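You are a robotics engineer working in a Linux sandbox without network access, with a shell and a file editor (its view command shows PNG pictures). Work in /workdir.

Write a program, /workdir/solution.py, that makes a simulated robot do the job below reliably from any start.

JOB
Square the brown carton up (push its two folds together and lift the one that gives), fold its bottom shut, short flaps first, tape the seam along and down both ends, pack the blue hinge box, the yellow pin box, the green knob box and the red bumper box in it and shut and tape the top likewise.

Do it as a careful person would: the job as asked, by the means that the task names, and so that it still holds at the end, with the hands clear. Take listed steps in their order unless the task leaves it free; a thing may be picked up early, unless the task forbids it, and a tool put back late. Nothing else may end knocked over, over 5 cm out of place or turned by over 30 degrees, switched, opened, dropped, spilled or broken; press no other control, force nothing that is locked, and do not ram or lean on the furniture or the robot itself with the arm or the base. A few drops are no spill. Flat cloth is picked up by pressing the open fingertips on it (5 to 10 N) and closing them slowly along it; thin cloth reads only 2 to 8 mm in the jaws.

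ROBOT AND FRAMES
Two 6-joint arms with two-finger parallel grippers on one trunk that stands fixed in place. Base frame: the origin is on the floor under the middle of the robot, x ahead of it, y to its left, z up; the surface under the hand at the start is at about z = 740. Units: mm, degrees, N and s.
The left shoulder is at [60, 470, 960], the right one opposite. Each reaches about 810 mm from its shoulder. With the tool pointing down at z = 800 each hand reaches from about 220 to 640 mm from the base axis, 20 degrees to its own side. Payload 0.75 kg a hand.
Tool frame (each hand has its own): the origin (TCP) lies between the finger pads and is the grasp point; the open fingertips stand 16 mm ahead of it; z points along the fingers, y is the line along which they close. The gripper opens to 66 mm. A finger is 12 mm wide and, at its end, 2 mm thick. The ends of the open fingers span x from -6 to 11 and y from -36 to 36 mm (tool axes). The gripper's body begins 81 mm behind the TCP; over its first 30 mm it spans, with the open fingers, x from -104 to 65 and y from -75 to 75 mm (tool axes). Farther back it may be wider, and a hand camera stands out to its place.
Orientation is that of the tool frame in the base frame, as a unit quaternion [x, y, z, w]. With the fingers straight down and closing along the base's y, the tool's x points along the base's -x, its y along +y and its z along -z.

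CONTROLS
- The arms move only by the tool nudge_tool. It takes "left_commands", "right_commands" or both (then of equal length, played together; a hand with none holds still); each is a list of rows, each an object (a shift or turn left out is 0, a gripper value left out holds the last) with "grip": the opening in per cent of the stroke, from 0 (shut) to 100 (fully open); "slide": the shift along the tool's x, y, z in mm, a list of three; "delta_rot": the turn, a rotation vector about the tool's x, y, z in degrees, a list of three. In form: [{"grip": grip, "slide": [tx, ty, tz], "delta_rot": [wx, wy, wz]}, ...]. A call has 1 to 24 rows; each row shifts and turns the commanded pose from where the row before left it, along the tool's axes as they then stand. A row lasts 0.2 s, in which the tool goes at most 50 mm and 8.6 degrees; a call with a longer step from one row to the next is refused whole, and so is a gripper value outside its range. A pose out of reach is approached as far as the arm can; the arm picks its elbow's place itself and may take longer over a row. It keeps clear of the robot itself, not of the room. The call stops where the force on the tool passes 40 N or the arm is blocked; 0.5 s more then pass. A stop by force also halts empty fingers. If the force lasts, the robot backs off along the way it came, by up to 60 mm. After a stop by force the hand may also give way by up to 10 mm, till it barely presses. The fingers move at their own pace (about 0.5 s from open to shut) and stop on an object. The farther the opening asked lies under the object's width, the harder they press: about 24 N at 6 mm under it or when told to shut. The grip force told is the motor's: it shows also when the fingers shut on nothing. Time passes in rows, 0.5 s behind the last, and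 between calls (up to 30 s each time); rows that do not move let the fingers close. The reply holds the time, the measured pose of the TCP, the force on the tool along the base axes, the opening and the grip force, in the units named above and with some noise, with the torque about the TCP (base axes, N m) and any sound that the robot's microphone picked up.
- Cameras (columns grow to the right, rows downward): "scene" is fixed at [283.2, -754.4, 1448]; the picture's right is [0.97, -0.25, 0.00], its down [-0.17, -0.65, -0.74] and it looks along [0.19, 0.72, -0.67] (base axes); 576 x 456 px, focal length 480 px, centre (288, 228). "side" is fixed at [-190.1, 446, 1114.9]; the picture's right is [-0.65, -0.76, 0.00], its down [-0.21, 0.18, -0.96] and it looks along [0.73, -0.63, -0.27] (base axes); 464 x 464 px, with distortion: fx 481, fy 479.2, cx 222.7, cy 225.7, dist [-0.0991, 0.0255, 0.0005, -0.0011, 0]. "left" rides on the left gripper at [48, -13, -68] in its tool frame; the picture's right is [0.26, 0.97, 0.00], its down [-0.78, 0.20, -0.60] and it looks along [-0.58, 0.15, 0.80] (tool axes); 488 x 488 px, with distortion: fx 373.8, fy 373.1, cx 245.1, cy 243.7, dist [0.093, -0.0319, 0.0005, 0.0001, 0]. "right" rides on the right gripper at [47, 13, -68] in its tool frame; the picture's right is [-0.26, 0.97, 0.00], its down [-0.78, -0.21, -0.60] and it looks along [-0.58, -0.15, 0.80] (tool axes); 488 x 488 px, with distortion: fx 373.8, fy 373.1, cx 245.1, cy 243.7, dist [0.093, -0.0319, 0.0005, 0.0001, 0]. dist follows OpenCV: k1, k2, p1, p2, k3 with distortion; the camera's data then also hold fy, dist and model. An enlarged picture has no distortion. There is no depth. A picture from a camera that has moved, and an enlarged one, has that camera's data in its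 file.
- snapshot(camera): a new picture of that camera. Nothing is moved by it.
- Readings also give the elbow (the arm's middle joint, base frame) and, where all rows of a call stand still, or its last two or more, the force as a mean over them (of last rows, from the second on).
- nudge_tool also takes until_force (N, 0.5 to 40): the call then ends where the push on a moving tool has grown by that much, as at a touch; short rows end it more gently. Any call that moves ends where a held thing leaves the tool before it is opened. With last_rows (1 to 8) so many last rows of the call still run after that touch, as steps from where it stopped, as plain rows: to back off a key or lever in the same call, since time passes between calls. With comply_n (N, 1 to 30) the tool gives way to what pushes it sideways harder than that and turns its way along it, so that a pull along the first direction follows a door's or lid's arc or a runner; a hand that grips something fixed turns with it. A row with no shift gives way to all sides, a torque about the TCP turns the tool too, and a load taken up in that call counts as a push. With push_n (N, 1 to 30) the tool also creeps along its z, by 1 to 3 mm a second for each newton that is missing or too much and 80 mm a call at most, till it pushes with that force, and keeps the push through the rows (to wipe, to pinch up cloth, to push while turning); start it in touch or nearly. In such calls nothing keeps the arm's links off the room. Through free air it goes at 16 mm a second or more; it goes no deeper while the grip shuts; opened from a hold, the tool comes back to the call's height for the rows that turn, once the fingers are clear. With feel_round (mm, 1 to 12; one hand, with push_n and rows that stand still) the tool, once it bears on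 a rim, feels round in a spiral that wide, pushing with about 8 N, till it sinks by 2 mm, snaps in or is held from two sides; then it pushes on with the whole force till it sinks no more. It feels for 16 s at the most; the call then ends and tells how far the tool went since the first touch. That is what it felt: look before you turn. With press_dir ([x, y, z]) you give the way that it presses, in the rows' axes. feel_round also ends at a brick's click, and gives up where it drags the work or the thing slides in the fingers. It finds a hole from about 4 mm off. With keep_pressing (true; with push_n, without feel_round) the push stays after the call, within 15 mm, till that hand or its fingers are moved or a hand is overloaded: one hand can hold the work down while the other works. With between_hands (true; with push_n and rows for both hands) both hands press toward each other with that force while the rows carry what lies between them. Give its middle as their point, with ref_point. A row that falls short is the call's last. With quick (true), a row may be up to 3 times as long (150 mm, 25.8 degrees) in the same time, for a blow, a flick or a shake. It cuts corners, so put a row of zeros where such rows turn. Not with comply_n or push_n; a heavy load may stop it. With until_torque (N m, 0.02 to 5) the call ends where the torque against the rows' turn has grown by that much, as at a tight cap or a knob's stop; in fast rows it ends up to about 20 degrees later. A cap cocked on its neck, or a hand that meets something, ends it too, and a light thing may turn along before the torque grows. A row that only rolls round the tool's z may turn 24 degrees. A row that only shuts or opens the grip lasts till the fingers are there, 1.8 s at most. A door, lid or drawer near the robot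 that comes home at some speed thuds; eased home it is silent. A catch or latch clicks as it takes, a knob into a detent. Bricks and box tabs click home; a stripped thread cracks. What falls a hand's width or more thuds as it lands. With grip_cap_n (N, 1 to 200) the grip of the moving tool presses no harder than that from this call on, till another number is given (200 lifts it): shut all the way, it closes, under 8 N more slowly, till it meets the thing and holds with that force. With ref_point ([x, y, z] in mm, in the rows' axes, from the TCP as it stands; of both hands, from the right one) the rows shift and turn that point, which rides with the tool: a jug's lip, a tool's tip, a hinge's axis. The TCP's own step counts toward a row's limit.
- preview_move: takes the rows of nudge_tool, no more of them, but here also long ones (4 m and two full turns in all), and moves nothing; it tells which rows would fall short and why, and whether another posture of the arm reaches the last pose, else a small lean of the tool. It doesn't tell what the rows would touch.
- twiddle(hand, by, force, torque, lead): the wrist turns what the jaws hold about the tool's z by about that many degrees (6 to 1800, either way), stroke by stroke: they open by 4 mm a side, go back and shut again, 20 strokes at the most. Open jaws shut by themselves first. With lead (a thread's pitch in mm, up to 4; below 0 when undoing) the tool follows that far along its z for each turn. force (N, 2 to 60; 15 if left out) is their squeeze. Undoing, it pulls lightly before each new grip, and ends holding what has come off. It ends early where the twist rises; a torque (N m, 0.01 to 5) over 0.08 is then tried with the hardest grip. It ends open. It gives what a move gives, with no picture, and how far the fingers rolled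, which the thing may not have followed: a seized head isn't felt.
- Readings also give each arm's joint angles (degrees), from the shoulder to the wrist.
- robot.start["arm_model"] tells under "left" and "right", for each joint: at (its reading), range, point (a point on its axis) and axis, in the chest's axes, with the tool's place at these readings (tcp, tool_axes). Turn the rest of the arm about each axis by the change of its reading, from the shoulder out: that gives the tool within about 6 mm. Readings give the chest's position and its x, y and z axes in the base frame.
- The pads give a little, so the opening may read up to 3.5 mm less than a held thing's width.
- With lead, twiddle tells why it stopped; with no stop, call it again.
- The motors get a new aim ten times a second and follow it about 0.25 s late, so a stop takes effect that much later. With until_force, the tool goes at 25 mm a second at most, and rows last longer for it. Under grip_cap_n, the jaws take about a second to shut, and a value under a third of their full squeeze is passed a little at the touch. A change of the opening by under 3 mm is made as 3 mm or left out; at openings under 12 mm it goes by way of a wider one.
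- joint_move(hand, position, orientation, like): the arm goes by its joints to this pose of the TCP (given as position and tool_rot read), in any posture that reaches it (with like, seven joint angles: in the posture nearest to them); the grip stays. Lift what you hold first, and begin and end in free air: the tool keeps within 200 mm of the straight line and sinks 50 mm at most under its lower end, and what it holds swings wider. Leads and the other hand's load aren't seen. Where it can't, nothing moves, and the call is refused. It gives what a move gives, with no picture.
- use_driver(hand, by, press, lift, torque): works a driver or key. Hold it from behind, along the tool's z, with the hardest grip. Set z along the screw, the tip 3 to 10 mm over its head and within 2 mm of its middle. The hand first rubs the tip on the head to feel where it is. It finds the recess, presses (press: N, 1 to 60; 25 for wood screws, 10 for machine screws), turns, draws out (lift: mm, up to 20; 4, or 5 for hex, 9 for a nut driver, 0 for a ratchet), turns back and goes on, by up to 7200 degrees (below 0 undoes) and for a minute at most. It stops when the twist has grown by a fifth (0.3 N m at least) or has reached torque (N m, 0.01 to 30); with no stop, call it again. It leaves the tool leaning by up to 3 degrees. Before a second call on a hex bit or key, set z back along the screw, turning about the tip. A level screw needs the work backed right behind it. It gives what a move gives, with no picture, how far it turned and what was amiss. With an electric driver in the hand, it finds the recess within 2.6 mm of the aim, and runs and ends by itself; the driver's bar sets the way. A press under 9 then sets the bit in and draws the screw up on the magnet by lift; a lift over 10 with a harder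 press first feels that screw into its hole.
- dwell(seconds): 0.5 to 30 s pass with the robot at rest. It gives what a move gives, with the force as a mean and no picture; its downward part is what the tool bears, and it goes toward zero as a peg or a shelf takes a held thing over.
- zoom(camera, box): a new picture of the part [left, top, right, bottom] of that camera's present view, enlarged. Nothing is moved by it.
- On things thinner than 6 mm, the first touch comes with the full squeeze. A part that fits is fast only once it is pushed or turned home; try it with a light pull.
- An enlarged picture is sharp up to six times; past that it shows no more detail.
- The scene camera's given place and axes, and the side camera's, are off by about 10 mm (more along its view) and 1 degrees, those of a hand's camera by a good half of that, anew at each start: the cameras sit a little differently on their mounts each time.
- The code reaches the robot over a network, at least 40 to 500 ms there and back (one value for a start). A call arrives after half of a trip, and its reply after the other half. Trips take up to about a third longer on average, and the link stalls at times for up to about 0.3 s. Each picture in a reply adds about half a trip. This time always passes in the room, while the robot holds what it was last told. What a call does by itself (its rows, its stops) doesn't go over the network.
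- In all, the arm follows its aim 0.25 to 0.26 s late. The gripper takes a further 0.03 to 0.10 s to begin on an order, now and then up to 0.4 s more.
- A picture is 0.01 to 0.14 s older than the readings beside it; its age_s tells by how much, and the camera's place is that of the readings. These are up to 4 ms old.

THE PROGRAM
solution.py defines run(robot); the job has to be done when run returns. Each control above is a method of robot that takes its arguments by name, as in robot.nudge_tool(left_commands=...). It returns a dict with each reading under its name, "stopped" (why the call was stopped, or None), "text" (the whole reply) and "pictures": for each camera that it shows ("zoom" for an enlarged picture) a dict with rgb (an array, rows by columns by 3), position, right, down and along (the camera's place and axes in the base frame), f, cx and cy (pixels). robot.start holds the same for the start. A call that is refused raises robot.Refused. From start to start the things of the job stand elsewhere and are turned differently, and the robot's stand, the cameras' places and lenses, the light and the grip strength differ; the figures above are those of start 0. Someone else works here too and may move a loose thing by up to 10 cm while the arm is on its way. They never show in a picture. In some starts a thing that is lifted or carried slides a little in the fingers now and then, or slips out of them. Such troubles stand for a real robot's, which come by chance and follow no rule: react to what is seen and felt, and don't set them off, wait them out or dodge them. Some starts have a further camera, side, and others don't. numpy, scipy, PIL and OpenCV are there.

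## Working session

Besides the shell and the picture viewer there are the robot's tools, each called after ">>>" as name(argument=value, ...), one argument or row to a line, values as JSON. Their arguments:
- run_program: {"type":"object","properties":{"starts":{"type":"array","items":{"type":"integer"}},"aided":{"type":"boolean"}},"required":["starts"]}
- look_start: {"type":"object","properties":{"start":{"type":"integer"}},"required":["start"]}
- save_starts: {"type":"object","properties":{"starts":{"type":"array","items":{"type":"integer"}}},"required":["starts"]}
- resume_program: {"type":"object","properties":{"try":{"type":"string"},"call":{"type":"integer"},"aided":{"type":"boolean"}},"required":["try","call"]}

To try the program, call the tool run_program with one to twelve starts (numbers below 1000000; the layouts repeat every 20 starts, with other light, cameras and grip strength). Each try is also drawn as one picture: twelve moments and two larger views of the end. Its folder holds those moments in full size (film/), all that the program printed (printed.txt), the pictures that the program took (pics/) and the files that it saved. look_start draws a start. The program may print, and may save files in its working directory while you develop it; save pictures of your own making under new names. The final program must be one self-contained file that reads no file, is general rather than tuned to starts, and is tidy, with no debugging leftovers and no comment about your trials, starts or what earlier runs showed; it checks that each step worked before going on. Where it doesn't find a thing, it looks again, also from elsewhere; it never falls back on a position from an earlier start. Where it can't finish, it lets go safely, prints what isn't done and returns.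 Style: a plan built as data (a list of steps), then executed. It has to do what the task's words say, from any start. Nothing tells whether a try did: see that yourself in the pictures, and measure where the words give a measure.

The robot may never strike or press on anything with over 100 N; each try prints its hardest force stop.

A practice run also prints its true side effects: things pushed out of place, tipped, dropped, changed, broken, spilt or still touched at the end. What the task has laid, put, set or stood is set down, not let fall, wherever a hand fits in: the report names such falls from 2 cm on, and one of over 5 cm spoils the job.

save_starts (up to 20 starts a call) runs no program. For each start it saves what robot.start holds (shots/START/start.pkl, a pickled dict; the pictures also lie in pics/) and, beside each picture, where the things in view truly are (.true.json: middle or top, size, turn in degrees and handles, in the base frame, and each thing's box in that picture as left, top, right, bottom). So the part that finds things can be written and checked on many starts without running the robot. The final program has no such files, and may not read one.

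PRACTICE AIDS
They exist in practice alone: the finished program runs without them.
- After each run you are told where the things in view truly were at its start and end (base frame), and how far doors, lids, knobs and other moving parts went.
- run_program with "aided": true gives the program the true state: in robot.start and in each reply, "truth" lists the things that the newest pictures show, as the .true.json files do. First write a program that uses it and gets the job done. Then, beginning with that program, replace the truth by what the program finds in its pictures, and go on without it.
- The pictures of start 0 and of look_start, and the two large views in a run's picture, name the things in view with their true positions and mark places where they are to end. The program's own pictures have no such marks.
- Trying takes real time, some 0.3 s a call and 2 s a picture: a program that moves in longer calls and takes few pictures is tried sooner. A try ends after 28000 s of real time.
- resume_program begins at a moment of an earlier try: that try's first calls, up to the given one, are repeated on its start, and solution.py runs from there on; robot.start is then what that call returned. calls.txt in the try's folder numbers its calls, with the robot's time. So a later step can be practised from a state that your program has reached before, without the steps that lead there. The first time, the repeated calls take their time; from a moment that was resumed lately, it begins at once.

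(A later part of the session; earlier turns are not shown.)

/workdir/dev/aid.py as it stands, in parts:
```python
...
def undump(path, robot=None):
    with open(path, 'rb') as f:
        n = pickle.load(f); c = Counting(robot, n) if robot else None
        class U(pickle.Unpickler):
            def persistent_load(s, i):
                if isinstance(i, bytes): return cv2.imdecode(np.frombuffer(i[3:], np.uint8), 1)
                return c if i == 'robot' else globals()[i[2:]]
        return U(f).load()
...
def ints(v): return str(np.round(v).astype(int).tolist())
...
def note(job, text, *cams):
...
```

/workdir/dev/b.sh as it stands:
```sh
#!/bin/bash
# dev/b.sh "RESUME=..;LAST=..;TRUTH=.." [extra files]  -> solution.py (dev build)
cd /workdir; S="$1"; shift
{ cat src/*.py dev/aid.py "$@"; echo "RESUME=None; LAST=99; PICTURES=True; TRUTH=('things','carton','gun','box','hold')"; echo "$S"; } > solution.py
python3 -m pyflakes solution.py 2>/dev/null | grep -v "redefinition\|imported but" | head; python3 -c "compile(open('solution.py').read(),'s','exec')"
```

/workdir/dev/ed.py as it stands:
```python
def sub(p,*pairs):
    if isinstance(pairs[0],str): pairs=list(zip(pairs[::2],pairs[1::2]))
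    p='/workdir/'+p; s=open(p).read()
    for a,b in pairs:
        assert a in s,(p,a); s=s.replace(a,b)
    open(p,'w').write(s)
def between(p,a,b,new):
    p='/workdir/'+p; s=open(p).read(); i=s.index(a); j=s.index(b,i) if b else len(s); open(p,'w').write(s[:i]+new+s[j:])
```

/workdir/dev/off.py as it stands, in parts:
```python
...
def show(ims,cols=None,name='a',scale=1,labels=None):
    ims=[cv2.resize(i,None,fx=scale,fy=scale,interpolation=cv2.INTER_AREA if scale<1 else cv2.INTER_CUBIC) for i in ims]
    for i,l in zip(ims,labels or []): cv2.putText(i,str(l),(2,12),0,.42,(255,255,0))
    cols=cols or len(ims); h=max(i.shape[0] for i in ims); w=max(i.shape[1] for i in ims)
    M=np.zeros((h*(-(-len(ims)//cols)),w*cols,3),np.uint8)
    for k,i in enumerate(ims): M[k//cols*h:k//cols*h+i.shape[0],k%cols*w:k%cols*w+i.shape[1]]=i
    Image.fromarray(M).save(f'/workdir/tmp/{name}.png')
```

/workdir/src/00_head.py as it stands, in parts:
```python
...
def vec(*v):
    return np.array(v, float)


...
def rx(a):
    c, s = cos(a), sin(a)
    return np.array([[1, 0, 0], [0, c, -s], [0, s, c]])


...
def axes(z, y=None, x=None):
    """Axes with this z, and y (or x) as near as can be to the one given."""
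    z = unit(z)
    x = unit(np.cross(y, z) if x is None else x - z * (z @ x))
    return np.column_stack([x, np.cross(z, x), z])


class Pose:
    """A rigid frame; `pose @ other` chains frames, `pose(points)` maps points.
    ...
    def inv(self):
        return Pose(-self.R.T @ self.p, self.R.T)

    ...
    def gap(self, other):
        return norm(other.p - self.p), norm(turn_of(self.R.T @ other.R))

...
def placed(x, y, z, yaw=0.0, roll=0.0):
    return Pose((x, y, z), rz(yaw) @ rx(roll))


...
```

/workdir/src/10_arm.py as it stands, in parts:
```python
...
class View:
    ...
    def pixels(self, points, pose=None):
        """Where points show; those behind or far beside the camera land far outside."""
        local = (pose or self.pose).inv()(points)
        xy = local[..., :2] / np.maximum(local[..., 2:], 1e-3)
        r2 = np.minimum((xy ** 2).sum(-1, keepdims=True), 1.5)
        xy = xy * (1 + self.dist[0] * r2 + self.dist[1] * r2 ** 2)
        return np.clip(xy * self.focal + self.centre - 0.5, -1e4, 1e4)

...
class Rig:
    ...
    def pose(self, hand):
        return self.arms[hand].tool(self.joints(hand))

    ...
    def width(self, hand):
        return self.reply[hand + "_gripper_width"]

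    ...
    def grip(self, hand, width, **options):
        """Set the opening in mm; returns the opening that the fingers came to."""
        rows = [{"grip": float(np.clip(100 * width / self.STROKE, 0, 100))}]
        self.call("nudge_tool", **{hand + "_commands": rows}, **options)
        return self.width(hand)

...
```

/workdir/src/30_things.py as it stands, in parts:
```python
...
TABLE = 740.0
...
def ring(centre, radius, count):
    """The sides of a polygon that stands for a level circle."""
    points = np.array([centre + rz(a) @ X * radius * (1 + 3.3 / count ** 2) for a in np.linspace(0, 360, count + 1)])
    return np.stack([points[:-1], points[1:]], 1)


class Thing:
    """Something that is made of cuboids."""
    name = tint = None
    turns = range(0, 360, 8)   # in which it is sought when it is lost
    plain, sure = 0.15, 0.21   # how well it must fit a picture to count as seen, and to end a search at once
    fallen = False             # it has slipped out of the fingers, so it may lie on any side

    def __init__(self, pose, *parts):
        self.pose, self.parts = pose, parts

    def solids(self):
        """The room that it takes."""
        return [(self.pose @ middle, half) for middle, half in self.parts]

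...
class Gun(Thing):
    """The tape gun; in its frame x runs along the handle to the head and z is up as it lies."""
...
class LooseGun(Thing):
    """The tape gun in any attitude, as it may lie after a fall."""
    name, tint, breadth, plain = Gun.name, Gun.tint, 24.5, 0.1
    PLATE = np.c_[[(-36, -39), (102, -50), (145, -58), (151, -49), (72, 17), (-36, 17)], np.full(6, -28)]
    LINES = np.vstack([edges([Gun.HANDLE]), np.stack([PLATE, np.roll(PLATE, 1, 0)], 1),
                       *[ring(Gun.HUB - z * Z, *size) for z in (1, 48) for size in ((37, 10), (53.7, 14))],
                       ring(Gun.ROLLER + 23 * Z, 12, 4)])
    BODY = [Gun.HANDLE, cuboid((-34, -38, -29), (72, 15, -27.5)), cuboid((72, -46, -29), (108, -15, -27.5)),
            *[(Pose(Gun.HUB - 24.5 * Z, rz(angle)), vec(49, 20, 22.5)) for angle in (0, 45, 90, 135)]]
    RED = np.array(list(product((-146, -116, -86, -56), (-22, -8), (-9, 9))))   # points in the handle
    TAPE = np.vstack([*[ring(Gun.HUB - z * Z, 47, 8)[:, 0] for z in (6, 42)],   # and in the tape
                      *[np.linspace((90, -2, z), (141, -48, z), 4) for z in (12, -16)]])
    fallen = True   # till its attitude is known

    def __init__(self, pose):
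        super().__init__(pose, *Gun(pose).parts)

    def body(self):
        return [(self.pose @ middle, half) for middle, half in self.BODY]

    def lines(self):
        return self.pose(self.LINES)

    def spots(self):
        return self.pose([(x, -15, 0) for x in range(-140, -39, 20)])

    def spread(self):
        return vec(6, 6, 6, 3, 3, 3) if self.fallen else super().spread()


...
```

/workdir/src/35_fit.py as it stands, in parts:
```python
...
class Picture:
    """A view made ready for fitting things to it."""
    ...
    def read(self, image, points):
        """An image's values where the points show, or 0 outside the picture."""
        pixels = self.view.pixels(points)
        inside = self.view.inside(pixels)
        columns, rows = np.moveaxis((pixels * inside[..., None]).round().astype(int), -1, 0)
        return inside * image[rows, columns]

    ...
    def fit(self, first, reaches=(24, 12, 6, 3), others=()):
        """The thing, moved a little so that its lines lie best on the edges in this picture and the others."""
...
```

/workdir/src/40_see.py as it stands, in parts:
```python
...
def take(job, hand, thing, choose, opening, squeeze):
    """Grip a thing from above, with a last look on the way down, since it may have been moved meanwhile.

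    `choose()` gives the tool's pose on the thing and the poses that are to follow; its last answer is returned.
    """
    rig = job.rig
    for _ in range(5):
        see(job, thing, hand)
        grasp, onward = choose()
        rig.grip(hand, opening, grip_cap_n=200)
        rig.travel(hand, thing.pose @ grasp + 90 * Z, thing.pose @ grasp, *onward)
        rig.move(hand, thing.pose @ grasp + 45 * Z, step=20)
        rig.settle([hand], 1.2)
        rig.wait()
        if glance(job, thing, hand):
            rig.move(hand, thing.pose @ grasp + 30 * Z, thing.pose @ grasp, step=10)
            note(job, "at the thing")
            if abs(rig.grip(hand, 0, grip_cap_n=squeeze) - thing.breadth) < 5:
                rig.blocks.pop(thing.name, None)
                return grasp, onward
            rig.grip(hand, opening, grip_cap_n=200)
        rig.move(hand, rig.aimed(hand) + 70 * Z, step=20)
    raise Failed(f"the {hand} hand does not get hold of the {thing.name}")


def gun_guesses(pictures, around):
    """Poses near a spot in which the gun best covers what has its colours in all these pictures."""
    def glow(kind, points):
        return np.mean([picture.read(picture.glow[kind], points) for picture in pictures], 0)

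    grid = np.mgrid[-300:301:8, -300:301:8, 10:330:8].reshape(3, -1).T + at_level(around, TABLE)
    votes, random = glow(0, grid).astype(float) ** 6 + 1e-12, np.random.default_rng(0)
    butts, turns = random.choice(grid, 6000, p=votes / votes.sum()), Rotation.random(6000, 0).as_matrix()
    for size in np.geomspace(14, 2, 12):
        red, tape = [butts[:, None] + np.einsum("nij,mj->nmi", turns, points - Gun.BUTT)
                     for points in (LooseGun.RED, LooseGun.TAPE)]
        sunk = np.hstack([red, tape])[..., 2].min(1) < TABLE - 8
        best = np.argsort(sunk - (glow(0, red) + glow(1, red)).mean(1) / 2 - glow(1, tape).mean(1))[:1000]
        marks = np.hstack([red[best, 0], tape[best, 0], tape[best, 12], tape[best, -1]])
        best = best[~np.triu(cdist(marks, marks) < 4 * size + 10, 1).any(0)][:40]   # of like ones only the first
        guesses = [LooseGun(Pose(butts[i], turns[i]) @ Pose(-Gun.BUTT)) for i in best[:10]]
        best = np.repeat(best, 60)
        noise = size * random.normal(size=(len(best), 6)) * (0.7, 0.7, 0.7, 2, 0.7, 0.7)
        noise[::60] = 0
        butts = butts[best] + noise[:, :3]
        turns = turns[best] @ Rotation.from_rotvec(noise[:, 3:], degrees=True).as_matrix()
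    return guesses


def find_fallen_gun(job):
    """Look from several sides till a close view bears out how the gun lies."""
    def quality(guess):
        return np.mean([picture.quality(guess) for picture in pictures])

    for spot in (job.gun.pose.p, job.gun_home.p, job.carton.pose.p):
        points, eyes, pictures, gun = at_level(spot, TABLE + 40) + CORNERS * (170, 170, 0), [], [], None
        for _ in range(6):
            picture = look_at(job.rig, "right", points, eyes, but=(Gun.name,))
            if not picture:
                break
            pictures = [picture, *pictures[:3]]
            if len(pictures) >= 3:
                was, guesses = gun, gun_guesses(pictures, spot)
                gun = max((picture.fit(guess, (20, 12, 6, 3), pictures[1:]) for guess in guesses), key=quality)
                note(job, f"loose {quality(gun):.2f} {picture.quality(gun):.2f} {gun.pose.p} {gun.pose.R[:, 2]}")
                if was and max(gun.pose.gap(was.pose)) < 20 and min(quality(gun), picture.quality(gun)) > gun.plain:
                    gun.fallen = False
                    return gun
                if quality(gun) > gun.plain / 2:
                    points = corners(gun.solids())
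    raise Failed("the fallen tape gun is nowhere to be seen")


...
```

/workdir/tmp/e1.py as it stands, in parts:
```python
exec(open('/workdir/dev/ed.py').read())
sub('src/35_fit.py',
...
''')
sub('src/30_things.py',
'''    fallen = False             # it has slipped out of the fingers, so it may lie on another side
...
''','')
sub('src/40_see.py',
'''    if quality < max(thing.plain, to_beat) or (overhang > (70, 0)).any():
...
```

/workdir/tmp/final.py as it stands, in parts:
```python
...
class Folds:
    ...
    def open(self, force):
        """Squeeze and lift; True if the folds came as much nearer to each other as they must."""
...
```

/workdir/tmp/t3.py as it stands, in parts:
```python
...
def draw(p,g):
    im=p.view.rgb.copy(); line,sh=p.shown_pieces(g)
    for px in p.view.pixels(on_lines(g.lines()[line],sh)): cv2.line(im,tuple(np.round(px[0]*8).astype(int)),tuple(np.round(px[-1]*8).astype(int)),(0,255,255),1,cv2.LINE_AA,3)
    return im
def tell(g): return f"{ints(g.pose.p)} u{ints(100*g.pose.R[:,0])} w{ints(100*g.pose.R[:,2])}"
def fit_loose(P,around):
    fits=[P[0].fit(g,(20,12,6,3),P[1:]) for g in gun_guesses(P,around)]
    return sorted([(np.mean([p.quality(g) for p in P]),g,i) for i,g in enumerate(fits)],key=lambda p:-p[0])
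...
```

View /workdir/runs/109_start374/film.png

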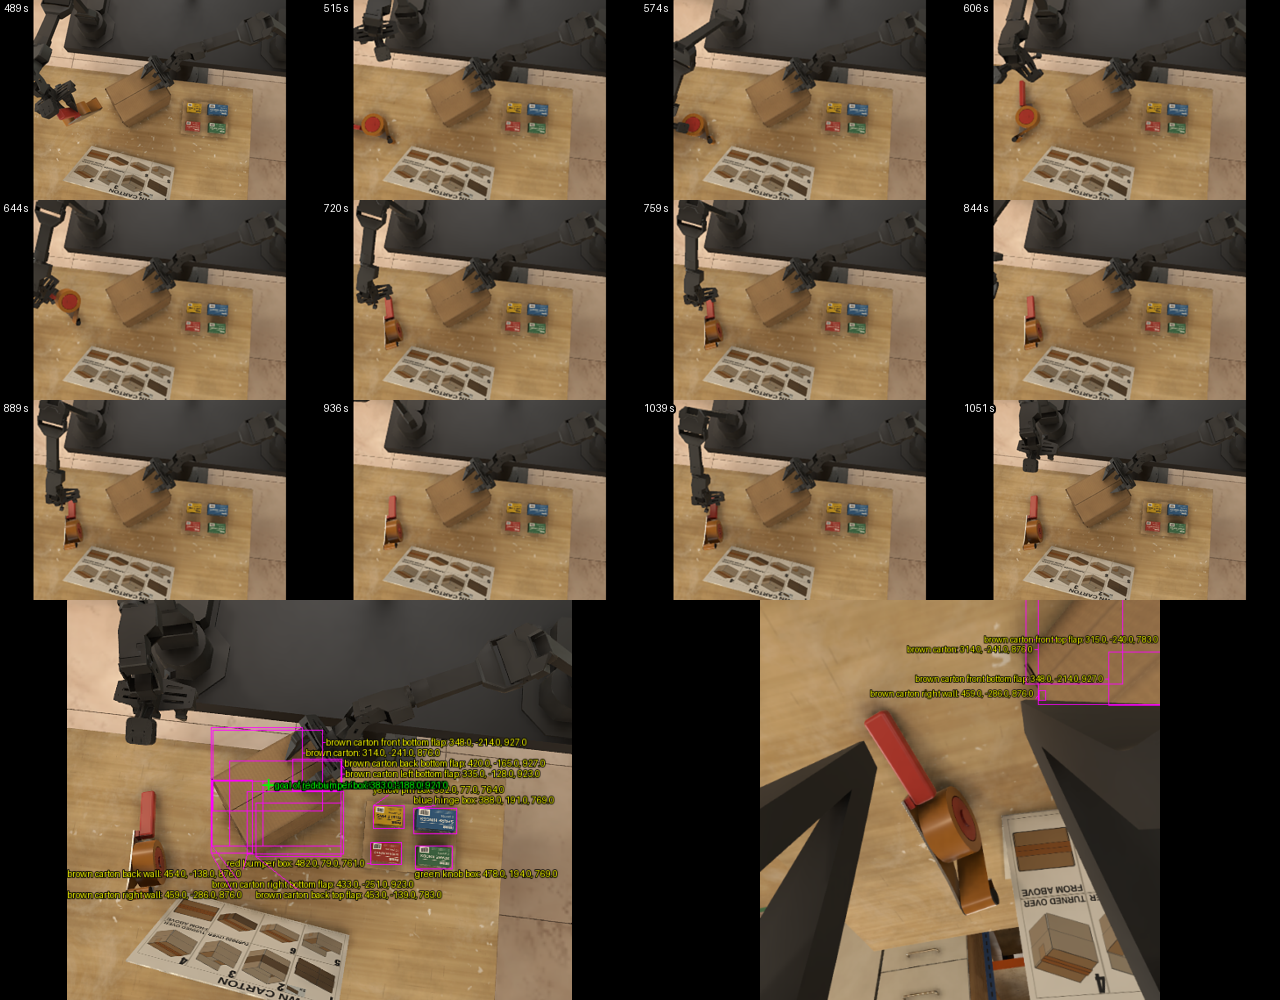

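```bash
cd /workdir && ls runs/109_start374 | grep loose | tr '\n' ' '; cat > tmp/t4.py <<'E'
__name__='x'; exec(open('/workdir/tmp/t3.py').read())
F=sorted(glob.glob('/workdir/runs/109_start374/see_*loose.pk'))[:8]
P=[Picture(undump(f)['view']) for f in F]
g=LooseGun(placed(562,-634.5,773,85.5))
ims=[]
for p in P:
    im=draw(p,g); ims.append(im)
for p in P[:4]: ims.append(np.uint8(255*np.dstack([*p.glow,0*p.glow[0]])))
print([ints(p.eye) for p in P],[round(float(p.quality(g)),2) for p in P])
show(ims,4,scale=.65)
E
python3 tmp/t4.py
```

```text
see_277_loose.pk see_280_loose.pk see_283_loose.pk see_286_loose.pk see_289_loose.pk see_292_loose.pk see_295_loose.pk see_298_loose.pk see_301_loose.pk see_304_loose.pk see_329_loose.pk see_332_loose.pk see_335_loose.pk see_338_loose.pk see_373_loose.pk see_376_loose.pk see_379_loose.pk see_382_loose.pk see_460_loose.pk see_463_loose.pk see_467_loose.pk see_470_loose.pk see_558_loose.pk see_561_loose.pk see_565_loose.pk see_568_loose.pk ['[229, -472, 1236]', '[414, -365, 1237]', '[487, -535, 1276]', '[533, -424, 1207]', '[648, -507, 1117]', '[548, -648, 1248]', '[466, -772, 1238]', '[393, -601, 1276]'] [0.22, 0.23, 0.0, 0.25, 0.21, 0.28, 0.23, 0.26]
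```

View /workdir/tmp/a.png

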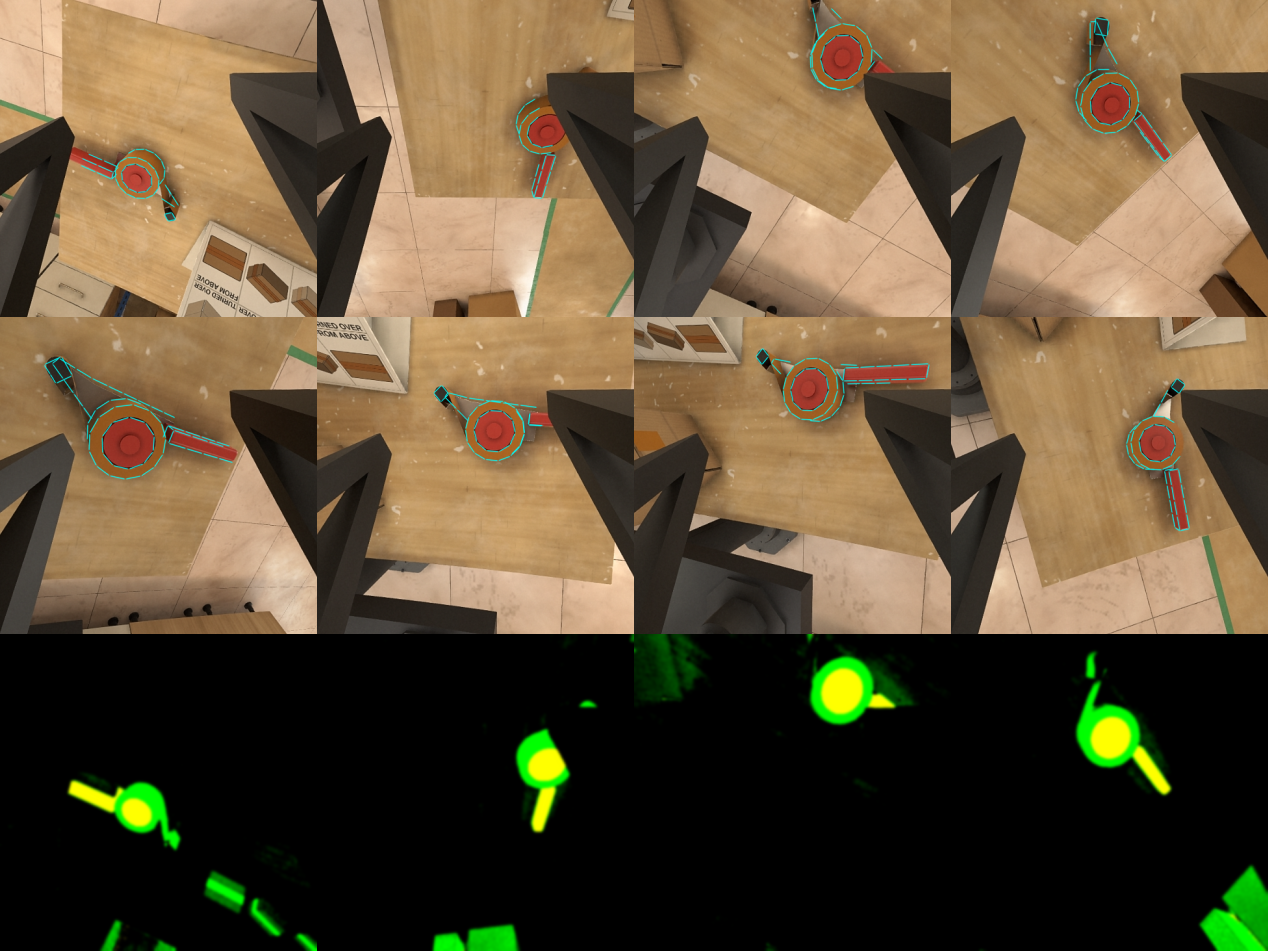

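```bash
cd /workdir && cat > tmp/e3.py <<'E'
exec(open('/workdir/dev/ed.py').read())
sub('src/30_things.py',
'''    RED = np.array(list(product((-146, -116, -86, -56), (-22, -8), (-9, 9))))   # points in the handle
    TAPE = np.vstack([*[ring(Gun.HUB - z * Z, 47, 8)[:, 0] for z in (6, 42)],   # and in the tape
''','''    RED = np.array(list(product((-146, -116, -86, -56), (-22, -8), (-9, 9))))       # points in the handle,
    BESIDE = np.array(list(product((-146, -116, -86), (-35, 5), (-22, 22))))        # beside it
    TAPE = np.vstack([*[ring(Gun.HUB - z * Z, 47, 8)[:, 0] for z in (6, 42)],       # and in the tape
''')
sub('src/40_see.py',
'''        red, tape = [butts[:, None] + np.einsum("nij,mj->nmi", turns, points - Gun.BUTT)
                     for points in (LooseGun.RED, LooseGun.TAPE)]
        sunk = np.hstack([red, tape])[..., 2].min(1) < TABLE - 8
        best = np.argsort(sunk - (glow(0, red) + glow(1, red)).mean(1) / 2 - glow(1, tape).mean(1))[:1000]
''','''        red, beside, tape = [butts[:, None] + np.einsum("nij,mj->nmi", turns, points - Gun.BUTT)
                             for points in (LooseGun.RED, LooseGun.BESIDE, LooseGun.TAPE)]
        merit = (glow(0, red) + glow(1, red)).mean(1) / 2 - glow(0, beside).mean(1) + glow(1, tape).mean(1)
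        best = np.argsort((np.hstack([red, tape])[..., 2].min(1) < TABLE - 8) - merit)[:1000]
''',
'''                was, guesses = gun, gun_guesses(pictures, spot)
''','''                was, guesses = gun, gun_guesses(pictures, spot) + [gun] * bool(gun)
''')
E
python3 tmp/e3.py; cat > tmp/t6.py <<'E'
__name__='x'; exec(open('/workdir/tmp/t3.py').read())
def G(p,u,w): return Pose(p,axes(w,x=np.array(u,float)))
L=sorted(glob.glob('/workdir/runs/109_start374/see_*loose.pk'))
sets=[(L[:10],placed(562,-634.5,773,85.5)),(L[10:14],placed(474,-555,772,12.5)),(L[14:22],G((539,-498,791),(86,37,36),(-40,92,0))),
      ([f'/workdir/runs/108_start374/see_{n}_tape.pk' for n in (281,284,287,293,299,305)],G((494,-638,792),(-46,82,34),(-87,-49,0))),
      (sorted(glob.glob('/workdir/runs/106_start374/see_*fallen.pk'))[1:7],G((359,-618,769),(-54,84,4),(5,8,-100)))]
rnd=np.random.default_rng(1)
for F,T in sets:
    P=[Picture(undump(f)['view']) for f in F]; out=[]
    for k in range(10):
        sel=rnd.choice(len(P),3,replace=False); r=fit_loose([P[i] for i in sel],vec(430,-570,0)); d,a=r[0][1].pose.gap(T)
        out.append(f"{'' if d<12 and a<12 else '!'}{r[0][0]:.2f}/{r[0][2]}")
    print(*out)
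E
time python3 tmp/t6.py
```

```text
0.25/3 !0.08/2 0.17/8 0.25/0 0.24/7 0.17/1 0.23/5 0.16/5 0.23/0 0.23/9
0.25/2 0.26/0 0.27/1 0.26/9 0.26/9 0.26/9 0.27/1 0.26/9 0.26/9 0.27/1
0.20/2 0.18/0 0.24/0 0.20/5 0.18/0 0.20/9 0.20/9 0.18/1 !0.15/0 0.18/1
0.15/5 0.17/0 0.11/8 !0.10/2 0.12/2 0.18/5 0.18/3 0.10/0 0.17/4 0.14/1
0.17/1 !0.12/0 !0.11/2 0.16/3 0.14/1 !0.11/2 0.16/3 0.19/2 0.16/2 0.19/0
real	1m14.252s
user	1m21.254s
sys	0m0.232s
```

```bash
cd /workdir && cat > tmp/e4.py <<'E'
exec(open('/workdir/dev/ed.py').read())
sub('src/30_things.py',
'''    name, tint, breadth, plain = Gun.name, Gun.tint, 24.5, 0.1
''','''    name, tint, breadth, leeway, plain = Gun.name, Gun.tint, 27.0, 9.0, 0.1
''','''    fallen = False             # it has slipped''','''    leeway = 5.0               # how far the opening of the fingers that hold it may be off its breadth
    fallen = False             # it has slipped''')
sub('src/40_see.py','for i in best[:10]]','for i in best[:16]]',
'''            if abs(rig.grip(hand, 0, grip_cap_n=squeeze) - thing.breadth) < 5:
''','''            if abs(rig.grip(hand, 0, grip_cap_n=squeeze) - thing.breadth) < thing.leeway:
                note(job, f"gripped {rig.width(hand):.1f}")
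''','''                return grasp, onward
''','''                return grasp, onward
            note(job, f"not gripped {rig.width(hand):.1f}")
''')
E
python3 tmp/e4.py; dev/b.sh "RESUME='104_start374/11';DROPS=['h',('w',12),('w',16),('w',14),('w',10),None];PATCH='adopt(job, robot)'" tmp/p6.py
```

```text
(no output)
```

>>> resume_program(
  try="106_start374",
  call=263,
  aided=true,
)

```text
start 374: the program ran to its end; ended at 1248 s after 493 calls; force stops 0; side effects: spares carton back bottom is still touched; spares carton front bottom is still touched; picture: runs/110_start374/film.png
truly, at the start (base frame, mm): brown carton middle [449.0, -124.0, 742.0], turned -100.0 degrees; blue hinge box middle [388.0, 191.0, 769.0], turned -88.0 degrees; brown carton inside top [405.0, -116.0, 828.0], turned -100.0 degrees; yellow pin box middle [392.0, 77.0, 764.0], turned -88.0 degrees; green knob box middle [478.0, 194.0, 769.0], turned -88.0 degrees; red bumper box middle [482.0, 79.0, 761.0], turned -88.0 degrees; spares board middle [435.0, 138.0, 744.0], turned -88.0 degrees; brown carton left bottom flap middle [367.0, -74.0, 749.0], turned to 0.0 degrees (shut 90.0, open 0.0); brown carton front bottom flap middle [357.0, -107.0, 742.0], turned to 0.0 degrees (shut 90.0, open 0.0); brown carton back bottom flap middle [327.0, -275.0, 752.0], turned to 0.0 degrees (shut 90.0, open 0.0); brown carton left wall middle [456.0, -90.0, 749.0], turned to 2.0 degrees (shut 90.0, open 0.0); brown carton back wall middle [419.0, -291.0, 752.0], turned to 178.0 degrees (shut 90.0, open 0.0); brown carton left top flap middle [544.0, -106.0, 749.0], turned to 0.0 degrees (shut 90.0, open 0.0); brown carton front top flap middle [542.0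, -141.0, 742.0], turned to 0.0 degrees (shut 90.0, open 0.0); brown carton back top flap middle [511.0, -308.0, 752.0], turned to 0.0 degrees (shut 90.0, open 0.0)
truly, at the end (base frame, mm): brown carton middle [313.0, -240.0, 876.0], turned -52.0 degrees; blue hinge box middle [388.0, 191.0, 769.0], turned -88.0 degrees; brown carton inside top [382.0, -187.0, 921.0], turned -52.0 degrees; yellow pin box middle [392.0, 77.0, 764.0], turned -88.0 degrees; green knob box middle [478.0, 194.0, 769.0], turned -88.0 degrees; red bumper box middle [482.0, 79.0, 761.0], turned -88.0 degrees; brown carton left bottom flap middle [334.0, -127.0, 923.0], turned to 90.0 degrees (shut 90.0, open 0.0); brown carton front bottom flap middle [347.0, -214.0, 927.0], turned to 90.3 degrees (shut 90.0, open 0.0); brown carton back bottom flap middle [419.0, -164.0, 927.0], turned to 90.3 degrees (shut 90.0, open 0.0); brown carton left wall middle [309.0, -92.0, 876.0], turned to 88.4 degrees (shut 90.0, open 0.0); brown carton back wall middle [453.0, -138.0, 876.0], turned to 91.6 degrees (shut 90.0, open 0.0); brown carton right bottom flap middle [432.0, -250.0, 923.0], turned to 90.0 degrees (shut 90.0, open 0.0); brown carton left top flap middle [309.0, -92.0, 787.0], turned to 0.0 degrees (shut 90.0, open 0.0); brown carton front top flap middle [314.0, -239.0, 783.0], turned to 1.8 degrees (shut 90.0, open 0.0); brown carton back top flap middle [452.0, -138.0, 783.0], turned to 1.8 degrees (shut 90.0, open 0.0); brown carton right wall middle [458.0, -285.0, 876.0], turned to 88.4 degrees (shut 90.0, open 0.0)
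truly, parts that move: brown carton left bottom flap turns from 90 (shut) to 0 (open) degrees: 0 at the start, 0 to 90 on the way, 90 at the end; brown carton front bottom flap turns from 90 (shut) to 0 (open) degrees: 0 at the start, 0 to 90.3 on the way, 90.3 at the end; brown carton back bottom flap turns from 90 (shut) to 0 (open) degrees: 0 at the start, 0 to 90.3 on the way, 90.3 at the end; brown carton left wall turns from 90 (shut) to 0 (open) degrees: 2 at the start, 2 to 88.5 on the way, 88.4 at the end; brown carton back wall turns from 90 (shut) to 0 (open) degrees: 178 at the start, 91.5 to 178 on the way, 91.6 at the end; brown carton left top flap turns from 90 (shut) to 0 (open) degrees: 0 at the start, 0 to 0 on the way, 0 at the end; brown carton front top flap turns from 90 (shut) to 0 (open) degrees: 0 at the start, 0 to 2.4 on the way, 1.8 at the end; brown carton back top flap turns from 90 (shut) to 0 (open) degrees: 0 at the start, 0 to 2.1 on the way, 1.8 at the end
FAILED #557 the right hand does not get hold of the tape gun
FAILED #658 the right hand does not get hold of the tape gun
FAILED #752 the right hand does not get hold of the tape gun
end 756 [383, -189, 876] yaw128 k2 u[90, 90, 90, 90]
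```

```bash
cd /workdir; cat runs/110_start374/notes.txt | sed 's/ Le\[.*Re\[/ Re[/; s/ | d\[.*//' | cut -c1-170 | grep -v "hold\[" | head -75
```

```text
IN HAND #263
DROP h #266 true ?
#283 loose 0.06 0.00 [ 552.3 -636.6  794.3] [-0.9 -0.1 -0.4] Le[1,0,5] f[-1,1,-21] w66
#286 loose 0.24 0.25 [ 563.1 -634.9  771. ] [-0. -0.  1.] Re[0,0,-2] f[-2,1,4] w66
#289 loose 0.25 0.27 [ 562.8 -634.4  772.8] [ 0. -0.  1.] Le[2,1,5] f[-2,3,-20] w66
true ?
FOUND [563,-634,773] u[7,100,2] w[2,-2,100]
#292 saw tape q0.28 at[563,-635,773] 86 moved[0,0] 0
#298 glance tape True q0.24 moved[0,-1,1] -1
#299 at the thing Le[2,1,5] f[-1,1,-21] w66
#300 gripped 22.0 Le[2,1,5] f[-1,1,-21] w66
#304 laid Re[-1,-1,0] f[1,0,-4] w22
#317 loose 0.25 0.24 [ 471.1 -556.6  772.6] [-0.  0.  1.] Re[-2,0,0] f[-7,-1,0] w66
#320 loose 0.26 0.28 [ 471.1 -555.8  772. ] [-0. -0.  1.] Le[3,1,5] f[-1,2,-21] w66
true ?
FOUND [471,-556,772] u[97,22,2] w[-1,-4,100]
#323 saw tape q0.33 at[471,-557,769] 13 moved[0,-1] -0
#332 glance tape True q0.24 moved[-1,0,3] 0 err[-6,-4,3] -0.4
#333 at the thing Re[1,0,2] f[4,-1,-3] w50
#334 gripped 21.6 Re[2,-1,1] f[0,1,-1] w22
IN HAND #342
DROP ('w',12) #346 true ?
#360 loose 0.18 0.21 [ 476.4 -393.9  763.7] [-0.1  0.1 -1. ] Le[3,1,5] f[-2,2,-21] w66
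#363 loose 0.16 0.12 [ 475.8 -393.2  761.6] [-0.1  0.2 -1. ] Re[0,0,1] f[1,0,-1] w66
true ?
FOUND [476,-393,762] u[63,77,8] w[-9,17,-98]
#366 saw tape q0.16 at[475,-393,768] 46 moved[-1,0] -4
#371 glance tape False q-0.05 moved[0,0,0] 0
#376 saw tape q0.16 at[468,-390,764] 47 moved[-7,3] 1
#383 glance tape False q-0.04 moved[0,0,0] 0
#388 saw tape q0.17 at[462,-387,763] 44 moved[-6,3] -3
#393 glance tape False q-0.04 moved[0,0,0] 0
#398 saw tape q0.17 at[458,-384,763] 41 moved[-4,2] -2
#404 glance tape True q0.19 moved[-12,0,-6] -0
#405 at the thing Re[0,-1,4] f[7,3,-15] w49
#406 gripped 22.0 Re[3,-3,1] f[-1,3,0] w22
#411 laid Re[3,-3,10] f[8,-3,-28] w22
#424 loose 0.26 0.26 [ 475.  -562.2  772. ] [-0.  0.  1.] Le[3,1,5] f[-2,2,-21] w66
#427 loose 0.26 0.27 [ 474.5 -561.9  772.8] [-0.  0.  1.] Re[1,-1,0] f[-1,0,-1] w66
true ?
FOUND [474,-562,773] u[98,21,1] w[-1,0,100]
#430 saw tape q0.30 at[474,-563,769] 12 moved[-1,-1] -0
#436 glance tape True q0.22 moved[0,-1,2] 0 err[-6,-4,2] 0.1
#437 at the thing Re[0,-1,2] f[13,-3,-11] w50
#438 gripped 21.6 Re[0,-1,1] f[10,-2,-9] w22
IN HAND #446
   #447 heard thud
DROP ('w',16) #449 true ?
#463 loose 0.14 0.23 [ 599.6 -561.7  795.8] [-0.8  0.3 -0.6] Re[-2,-1,1] f[4,0,-3] w66
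#466 loose 0.11 0.16 [ 600.8 -561.6  796.5] [-0.8  0.2 -0.5] Re[0,-1,0] f[0,0,-1] w66
true ?
FOUND [601,-562,797] u[-1,91,42] w[-82,24,-52]
#469 saw tape q0.18 at[599,-580,794] 90 moved[-2,-19] 0
#479 glance tape False q-0.07 moved[0,0,0] 0
#484 saw tape q0.17 at[600,-562,798] 91 moved[1,19] 0
#493 glance tape True q0.13 moved[-5,-9,4] 1
#494 at the thing Le[3,2,5] f[-2,2,-21] w66
#495 not gripped 0.0 Le[3,2,5] f[-2,2,-21] w66
#502 saw tape q0.20 at[606,-522,804] 98 moved[10,49] 6
#505 saw tape q0.10 at[611,-527,805] 95 moved[5,-5] -2
#515 glance tape True q0.14 moved[-7,-3,-1] 2
#516 at the thing Le[3,2,5] f[-2,2,-21] w66
#517 not gripped 0.0 Le[3,2,5] f[-1,1,-20] w66
#524 saw tape q0.18 at[604,-510,804] 97 moved[-1,21] -1
#533 glance tape True q0.13 moved[-3,-8,-1] 0
#534 at the thing Le[3,2,4] f[-1,1,-20] w66
#535 not gripped 0.0 Le[3,2,4] f[-1,1,-20] w66
#542 saw tape q0.18 at[608,-481,805] 101 moved[7,37] 4
#545 saw tape q0.11 at[600,-482,802] 107 moved[-8,-2] 6
#553 glance tape True q0.12 moved[8,-2,2] -6
#554 at the thing Le[3,2,4] f[-1,1,-20] w66
#555 not gripped 0.0 Le[3,2,5] f[-1,1,-20] w66
   #556 text: ["right hand out of reach,approached as far as the arm can: row 1 (row 1: the arm can't take that pose from this posture; short by 0.0 mm and 3.0 degrees)"]
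FAILED #557 the right hand does not get hold of the tape gun
#572 loose 0.20 0.17 [ 611.5 -487.6  817.1] [ 0.9 -0.   0.5] Re[-2,1,-1] f[-1,0,4] w66
```

View /workdir/runs/110_start374/film.png

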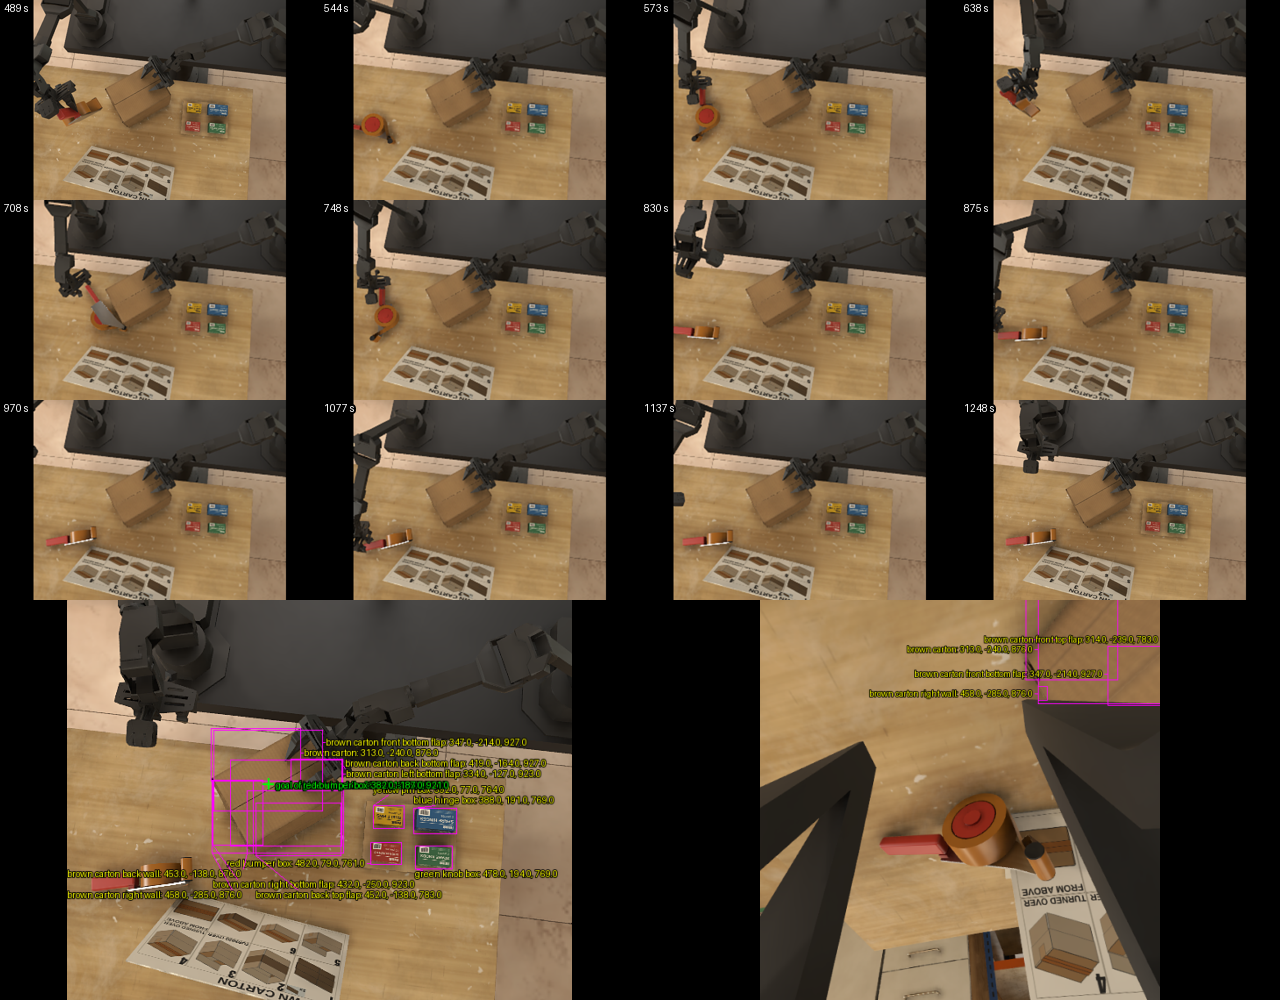

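```bash
cd /workdir; sed 's/ Le\[.*//; s/ Re\[.*//' runs/110_start374/notes.txt | sed -n '/#572/,$p' | cut -c1-110 | head -50; cat > tmp/t4.py <<'E'
__name__='x'; exec(open('/workdir/tmp/t3.py').read())
F=[f for f in sorted(glob.glob('/workdir/runs/110_start374/see_*.pk')) if 450<int(f.split('see_')[1][:3])<520]
ims=[];L=[]
for f in F[:12]:
    d=undump(f); p=Picture(d['view']); g=d.get('thing') or LooseGun(Pose((601,-562,797),axes((-82,24,-52),x=vec(-1,91,42))))
    ims.append(draw(p,g)); L.append(f.split('see_')[1])
show(ims,4,scale=.65,labels=L)
E
python3 tmp/t4.py
```

```text
#572 loose 0.20 0.17 [ 611.5 -487.6  817.1] [ 0.9 -0.   0.5]
#575 loose 0.21 0.23 [ 618.6 -477.1  794.2] [-0.9 -0.  -0.5]
#578 loose 0.17 0.09 [ 622.1 -475.7  787.5] [-0.9 -0.  -0.4]
#581 loose 0.17 0.19 [ 622.  -475.4  787.8] [-0.9 -0.  -0.4]
true ?
FOUND [622,-475,788] u[-17,94,28] w[-90,-3,-44]
#584 saw tape q0.21 at[623,-475,787] 99 moved[1,1] -1
#592 glance tape True q0.16 moved[-4,-5,-10] 4
#593 at the thing
#594 not gripped 0.0
#600 saw tape q0.15 at[634,-477,772] 95 moved[15,3] -8
#603 saw tape q0.14 at[628,-479,775] 99 moved[-6,-2] 4
#610 glance tape True q0.17 moved[-4,-8,-2] 3
#611 at the thing
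#612 not gripped 0.0
#618 saw tape q0.15 at[639,-483,770] 95 moved[16,4] -7
#621 saw tape q0.13 at[631,-484,773] 98 moved[-8,-1] 3
#628 glance tape True q0.19 moved[-3,-8,-2] 2
#629 at the thing
#630 not gripped 0.0
#636 saw tape q0.16 at[642,-489,769] 94 moved[15,3] -7
#645 glance tape False q0.00 moved[0,0,0] 0
#650 saw tape q0.17 at[641,-494,768] 94 moved[-1,-5] 0
#657 glance tape False q0.04 moved[0,0,0] 0
FAILED #658 the right hand does not get hold of the tape gun
#672 loose 0.18 0.24 [ 634.4 -495.5  780.4] [-0.9  0.  -0.4]
#675 loose 0.16 0.12 [ 631.2 -492.6  786.1] [-0.9  0.  -0.5]
true ?
FOUND [631,-493,786] u[-12,94,33] w[-89,4,-45]
#678 saw tape q0.14 at[630,-491,792] 97 moved[-2,2] 0
#685 glance tape True q0.16 moved[-2,-8,-11] 2
#686 at the thing
#687 not gripped 0.0
#693 saw tape q0.15 at[641,-502,783] 97 moved[13,-3] -3
#702 glance tape True q0.11 moved[-11,-1,2] 4
#703 at the thing
#704 not gripped 0.0
#710 saw tape q0.21 at[638,-502,782] 95 moved[9,1] -5
#716 glance tape True q0.12 moved[-10,-1,2] 4
#717 at the thing
#718 not gripped 0.0
#724 saw tape q0.18 at[638,-505,783] 93 moved[10,-2] -5
#733 glance tape True q0.10 moved[-12,-1,0] 4
#734 at the thing
#735 not gripped 0.0
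#741 saw tape q0.18 at[638,-506,781] 92 moved[11,0] -5
#748 glance tape True q0.11 moved[-3,10,-6] 2
#749 at the thing
#750 not gripped 0.0
FAILED #752 the right hand does not get hold of the tape gun
```

View /workdir/tmp/a.png

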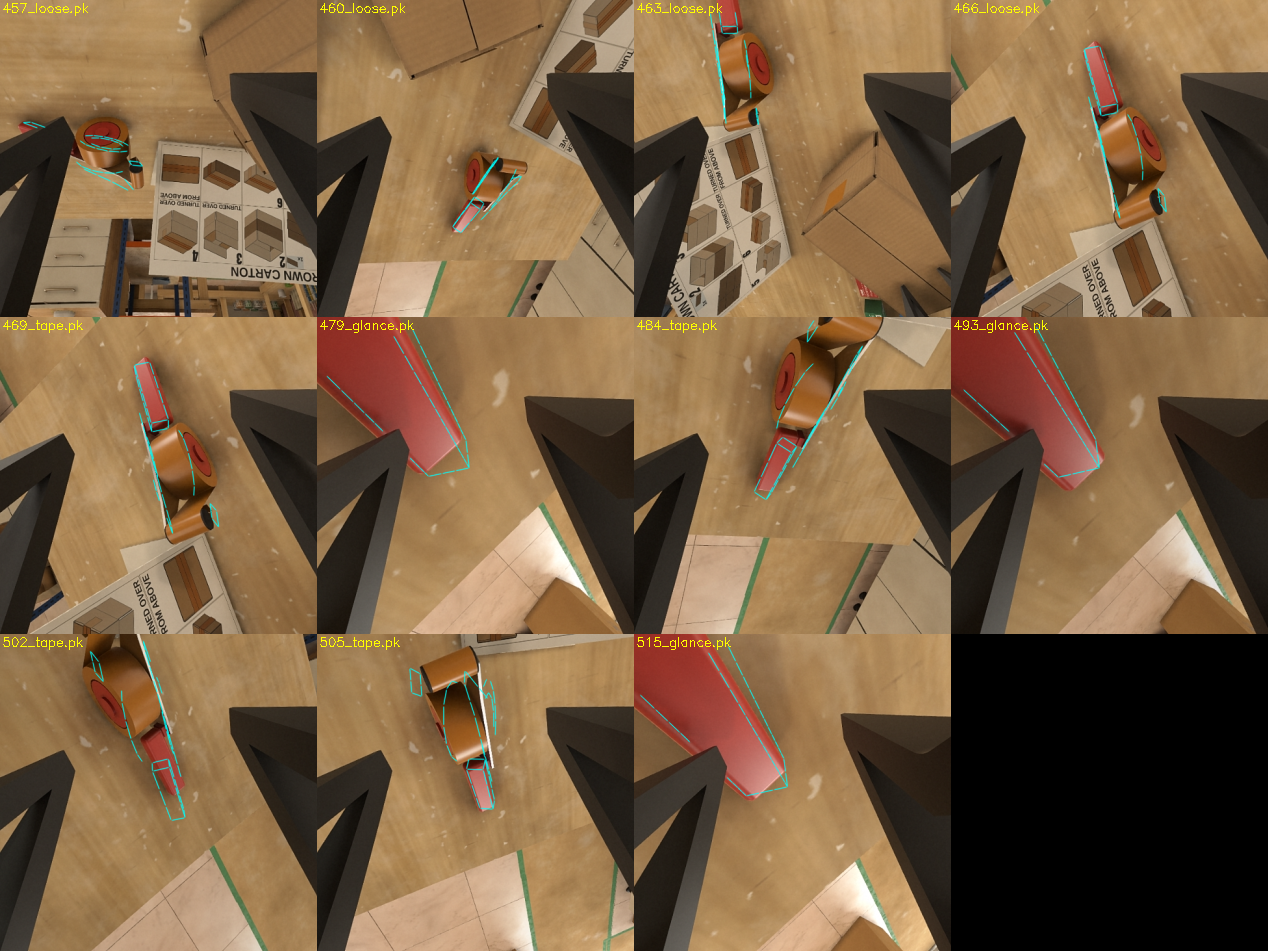

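```bash
cd /workdir && cat > tmp/t4.py <<'E'
__name__='x'; exec(open('/workdir/tmp/t3.py').read())
def plane(p,F,label):
    xs=np.arange(-165,170,.55); ys=np.arange(75,-75,-.55)
    P=np.stack([*np.meshgrid(xs,ys),np.zeros((len(ys),len(xs)))],-1); u=p.view.pixels(F(P)).astype(np.float32)
    im=cv2.remap(p.view.rgb,u[...,0],u[...,1],cv2.INTER_CUBIC)
    for x in range(-160,170,20): im[::4,int((x+165)/.55)]=(0,255,255); cv2.putText(im,str(x),(int((x+165)/.55),len(ys)-3),0,.3,(255,255,255))
    for y in range(-60,70,20): im[int((75-y)/.55),::4]=(0,255,255); cv2.putText(im,str(y),(0,int((75-y)/.55)),0,.3,(255,255,255))
    cv2.putText(im,label,(30,14),0,.45,(255,255,0)); return im
L=sorted(glob.glob('/workdir/runs/109_start374/see_*loose.pk'))
ims=[]
for i in (4,7):
    p=Picture(undump(L[i])['view']); T=placed(562,-634.5,773,85.5); ims.append(plane(p,T@Pose(20*Z),'w=20'))
P=[Picture(undump(f)['view']) for f in L[14:18]]
g=P[0].fit(LooseGun(Pose((539,-499,791),axes((-42,91,0),x=vec(85,39,35)))),(6,3),P[1:]); print(tell(g))
for p in P: ims.append(plane(p,g.pose@Pose(-24*Y,rx(90)),f'v=-24 eye{ints(g.pose.inv()(p.eye))}'))
show(ims,2)
E
python3 tmp/t4.py
```

```text
[539, -500, 791] u[85, 39, 36] w[-42, 91, -1]
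```

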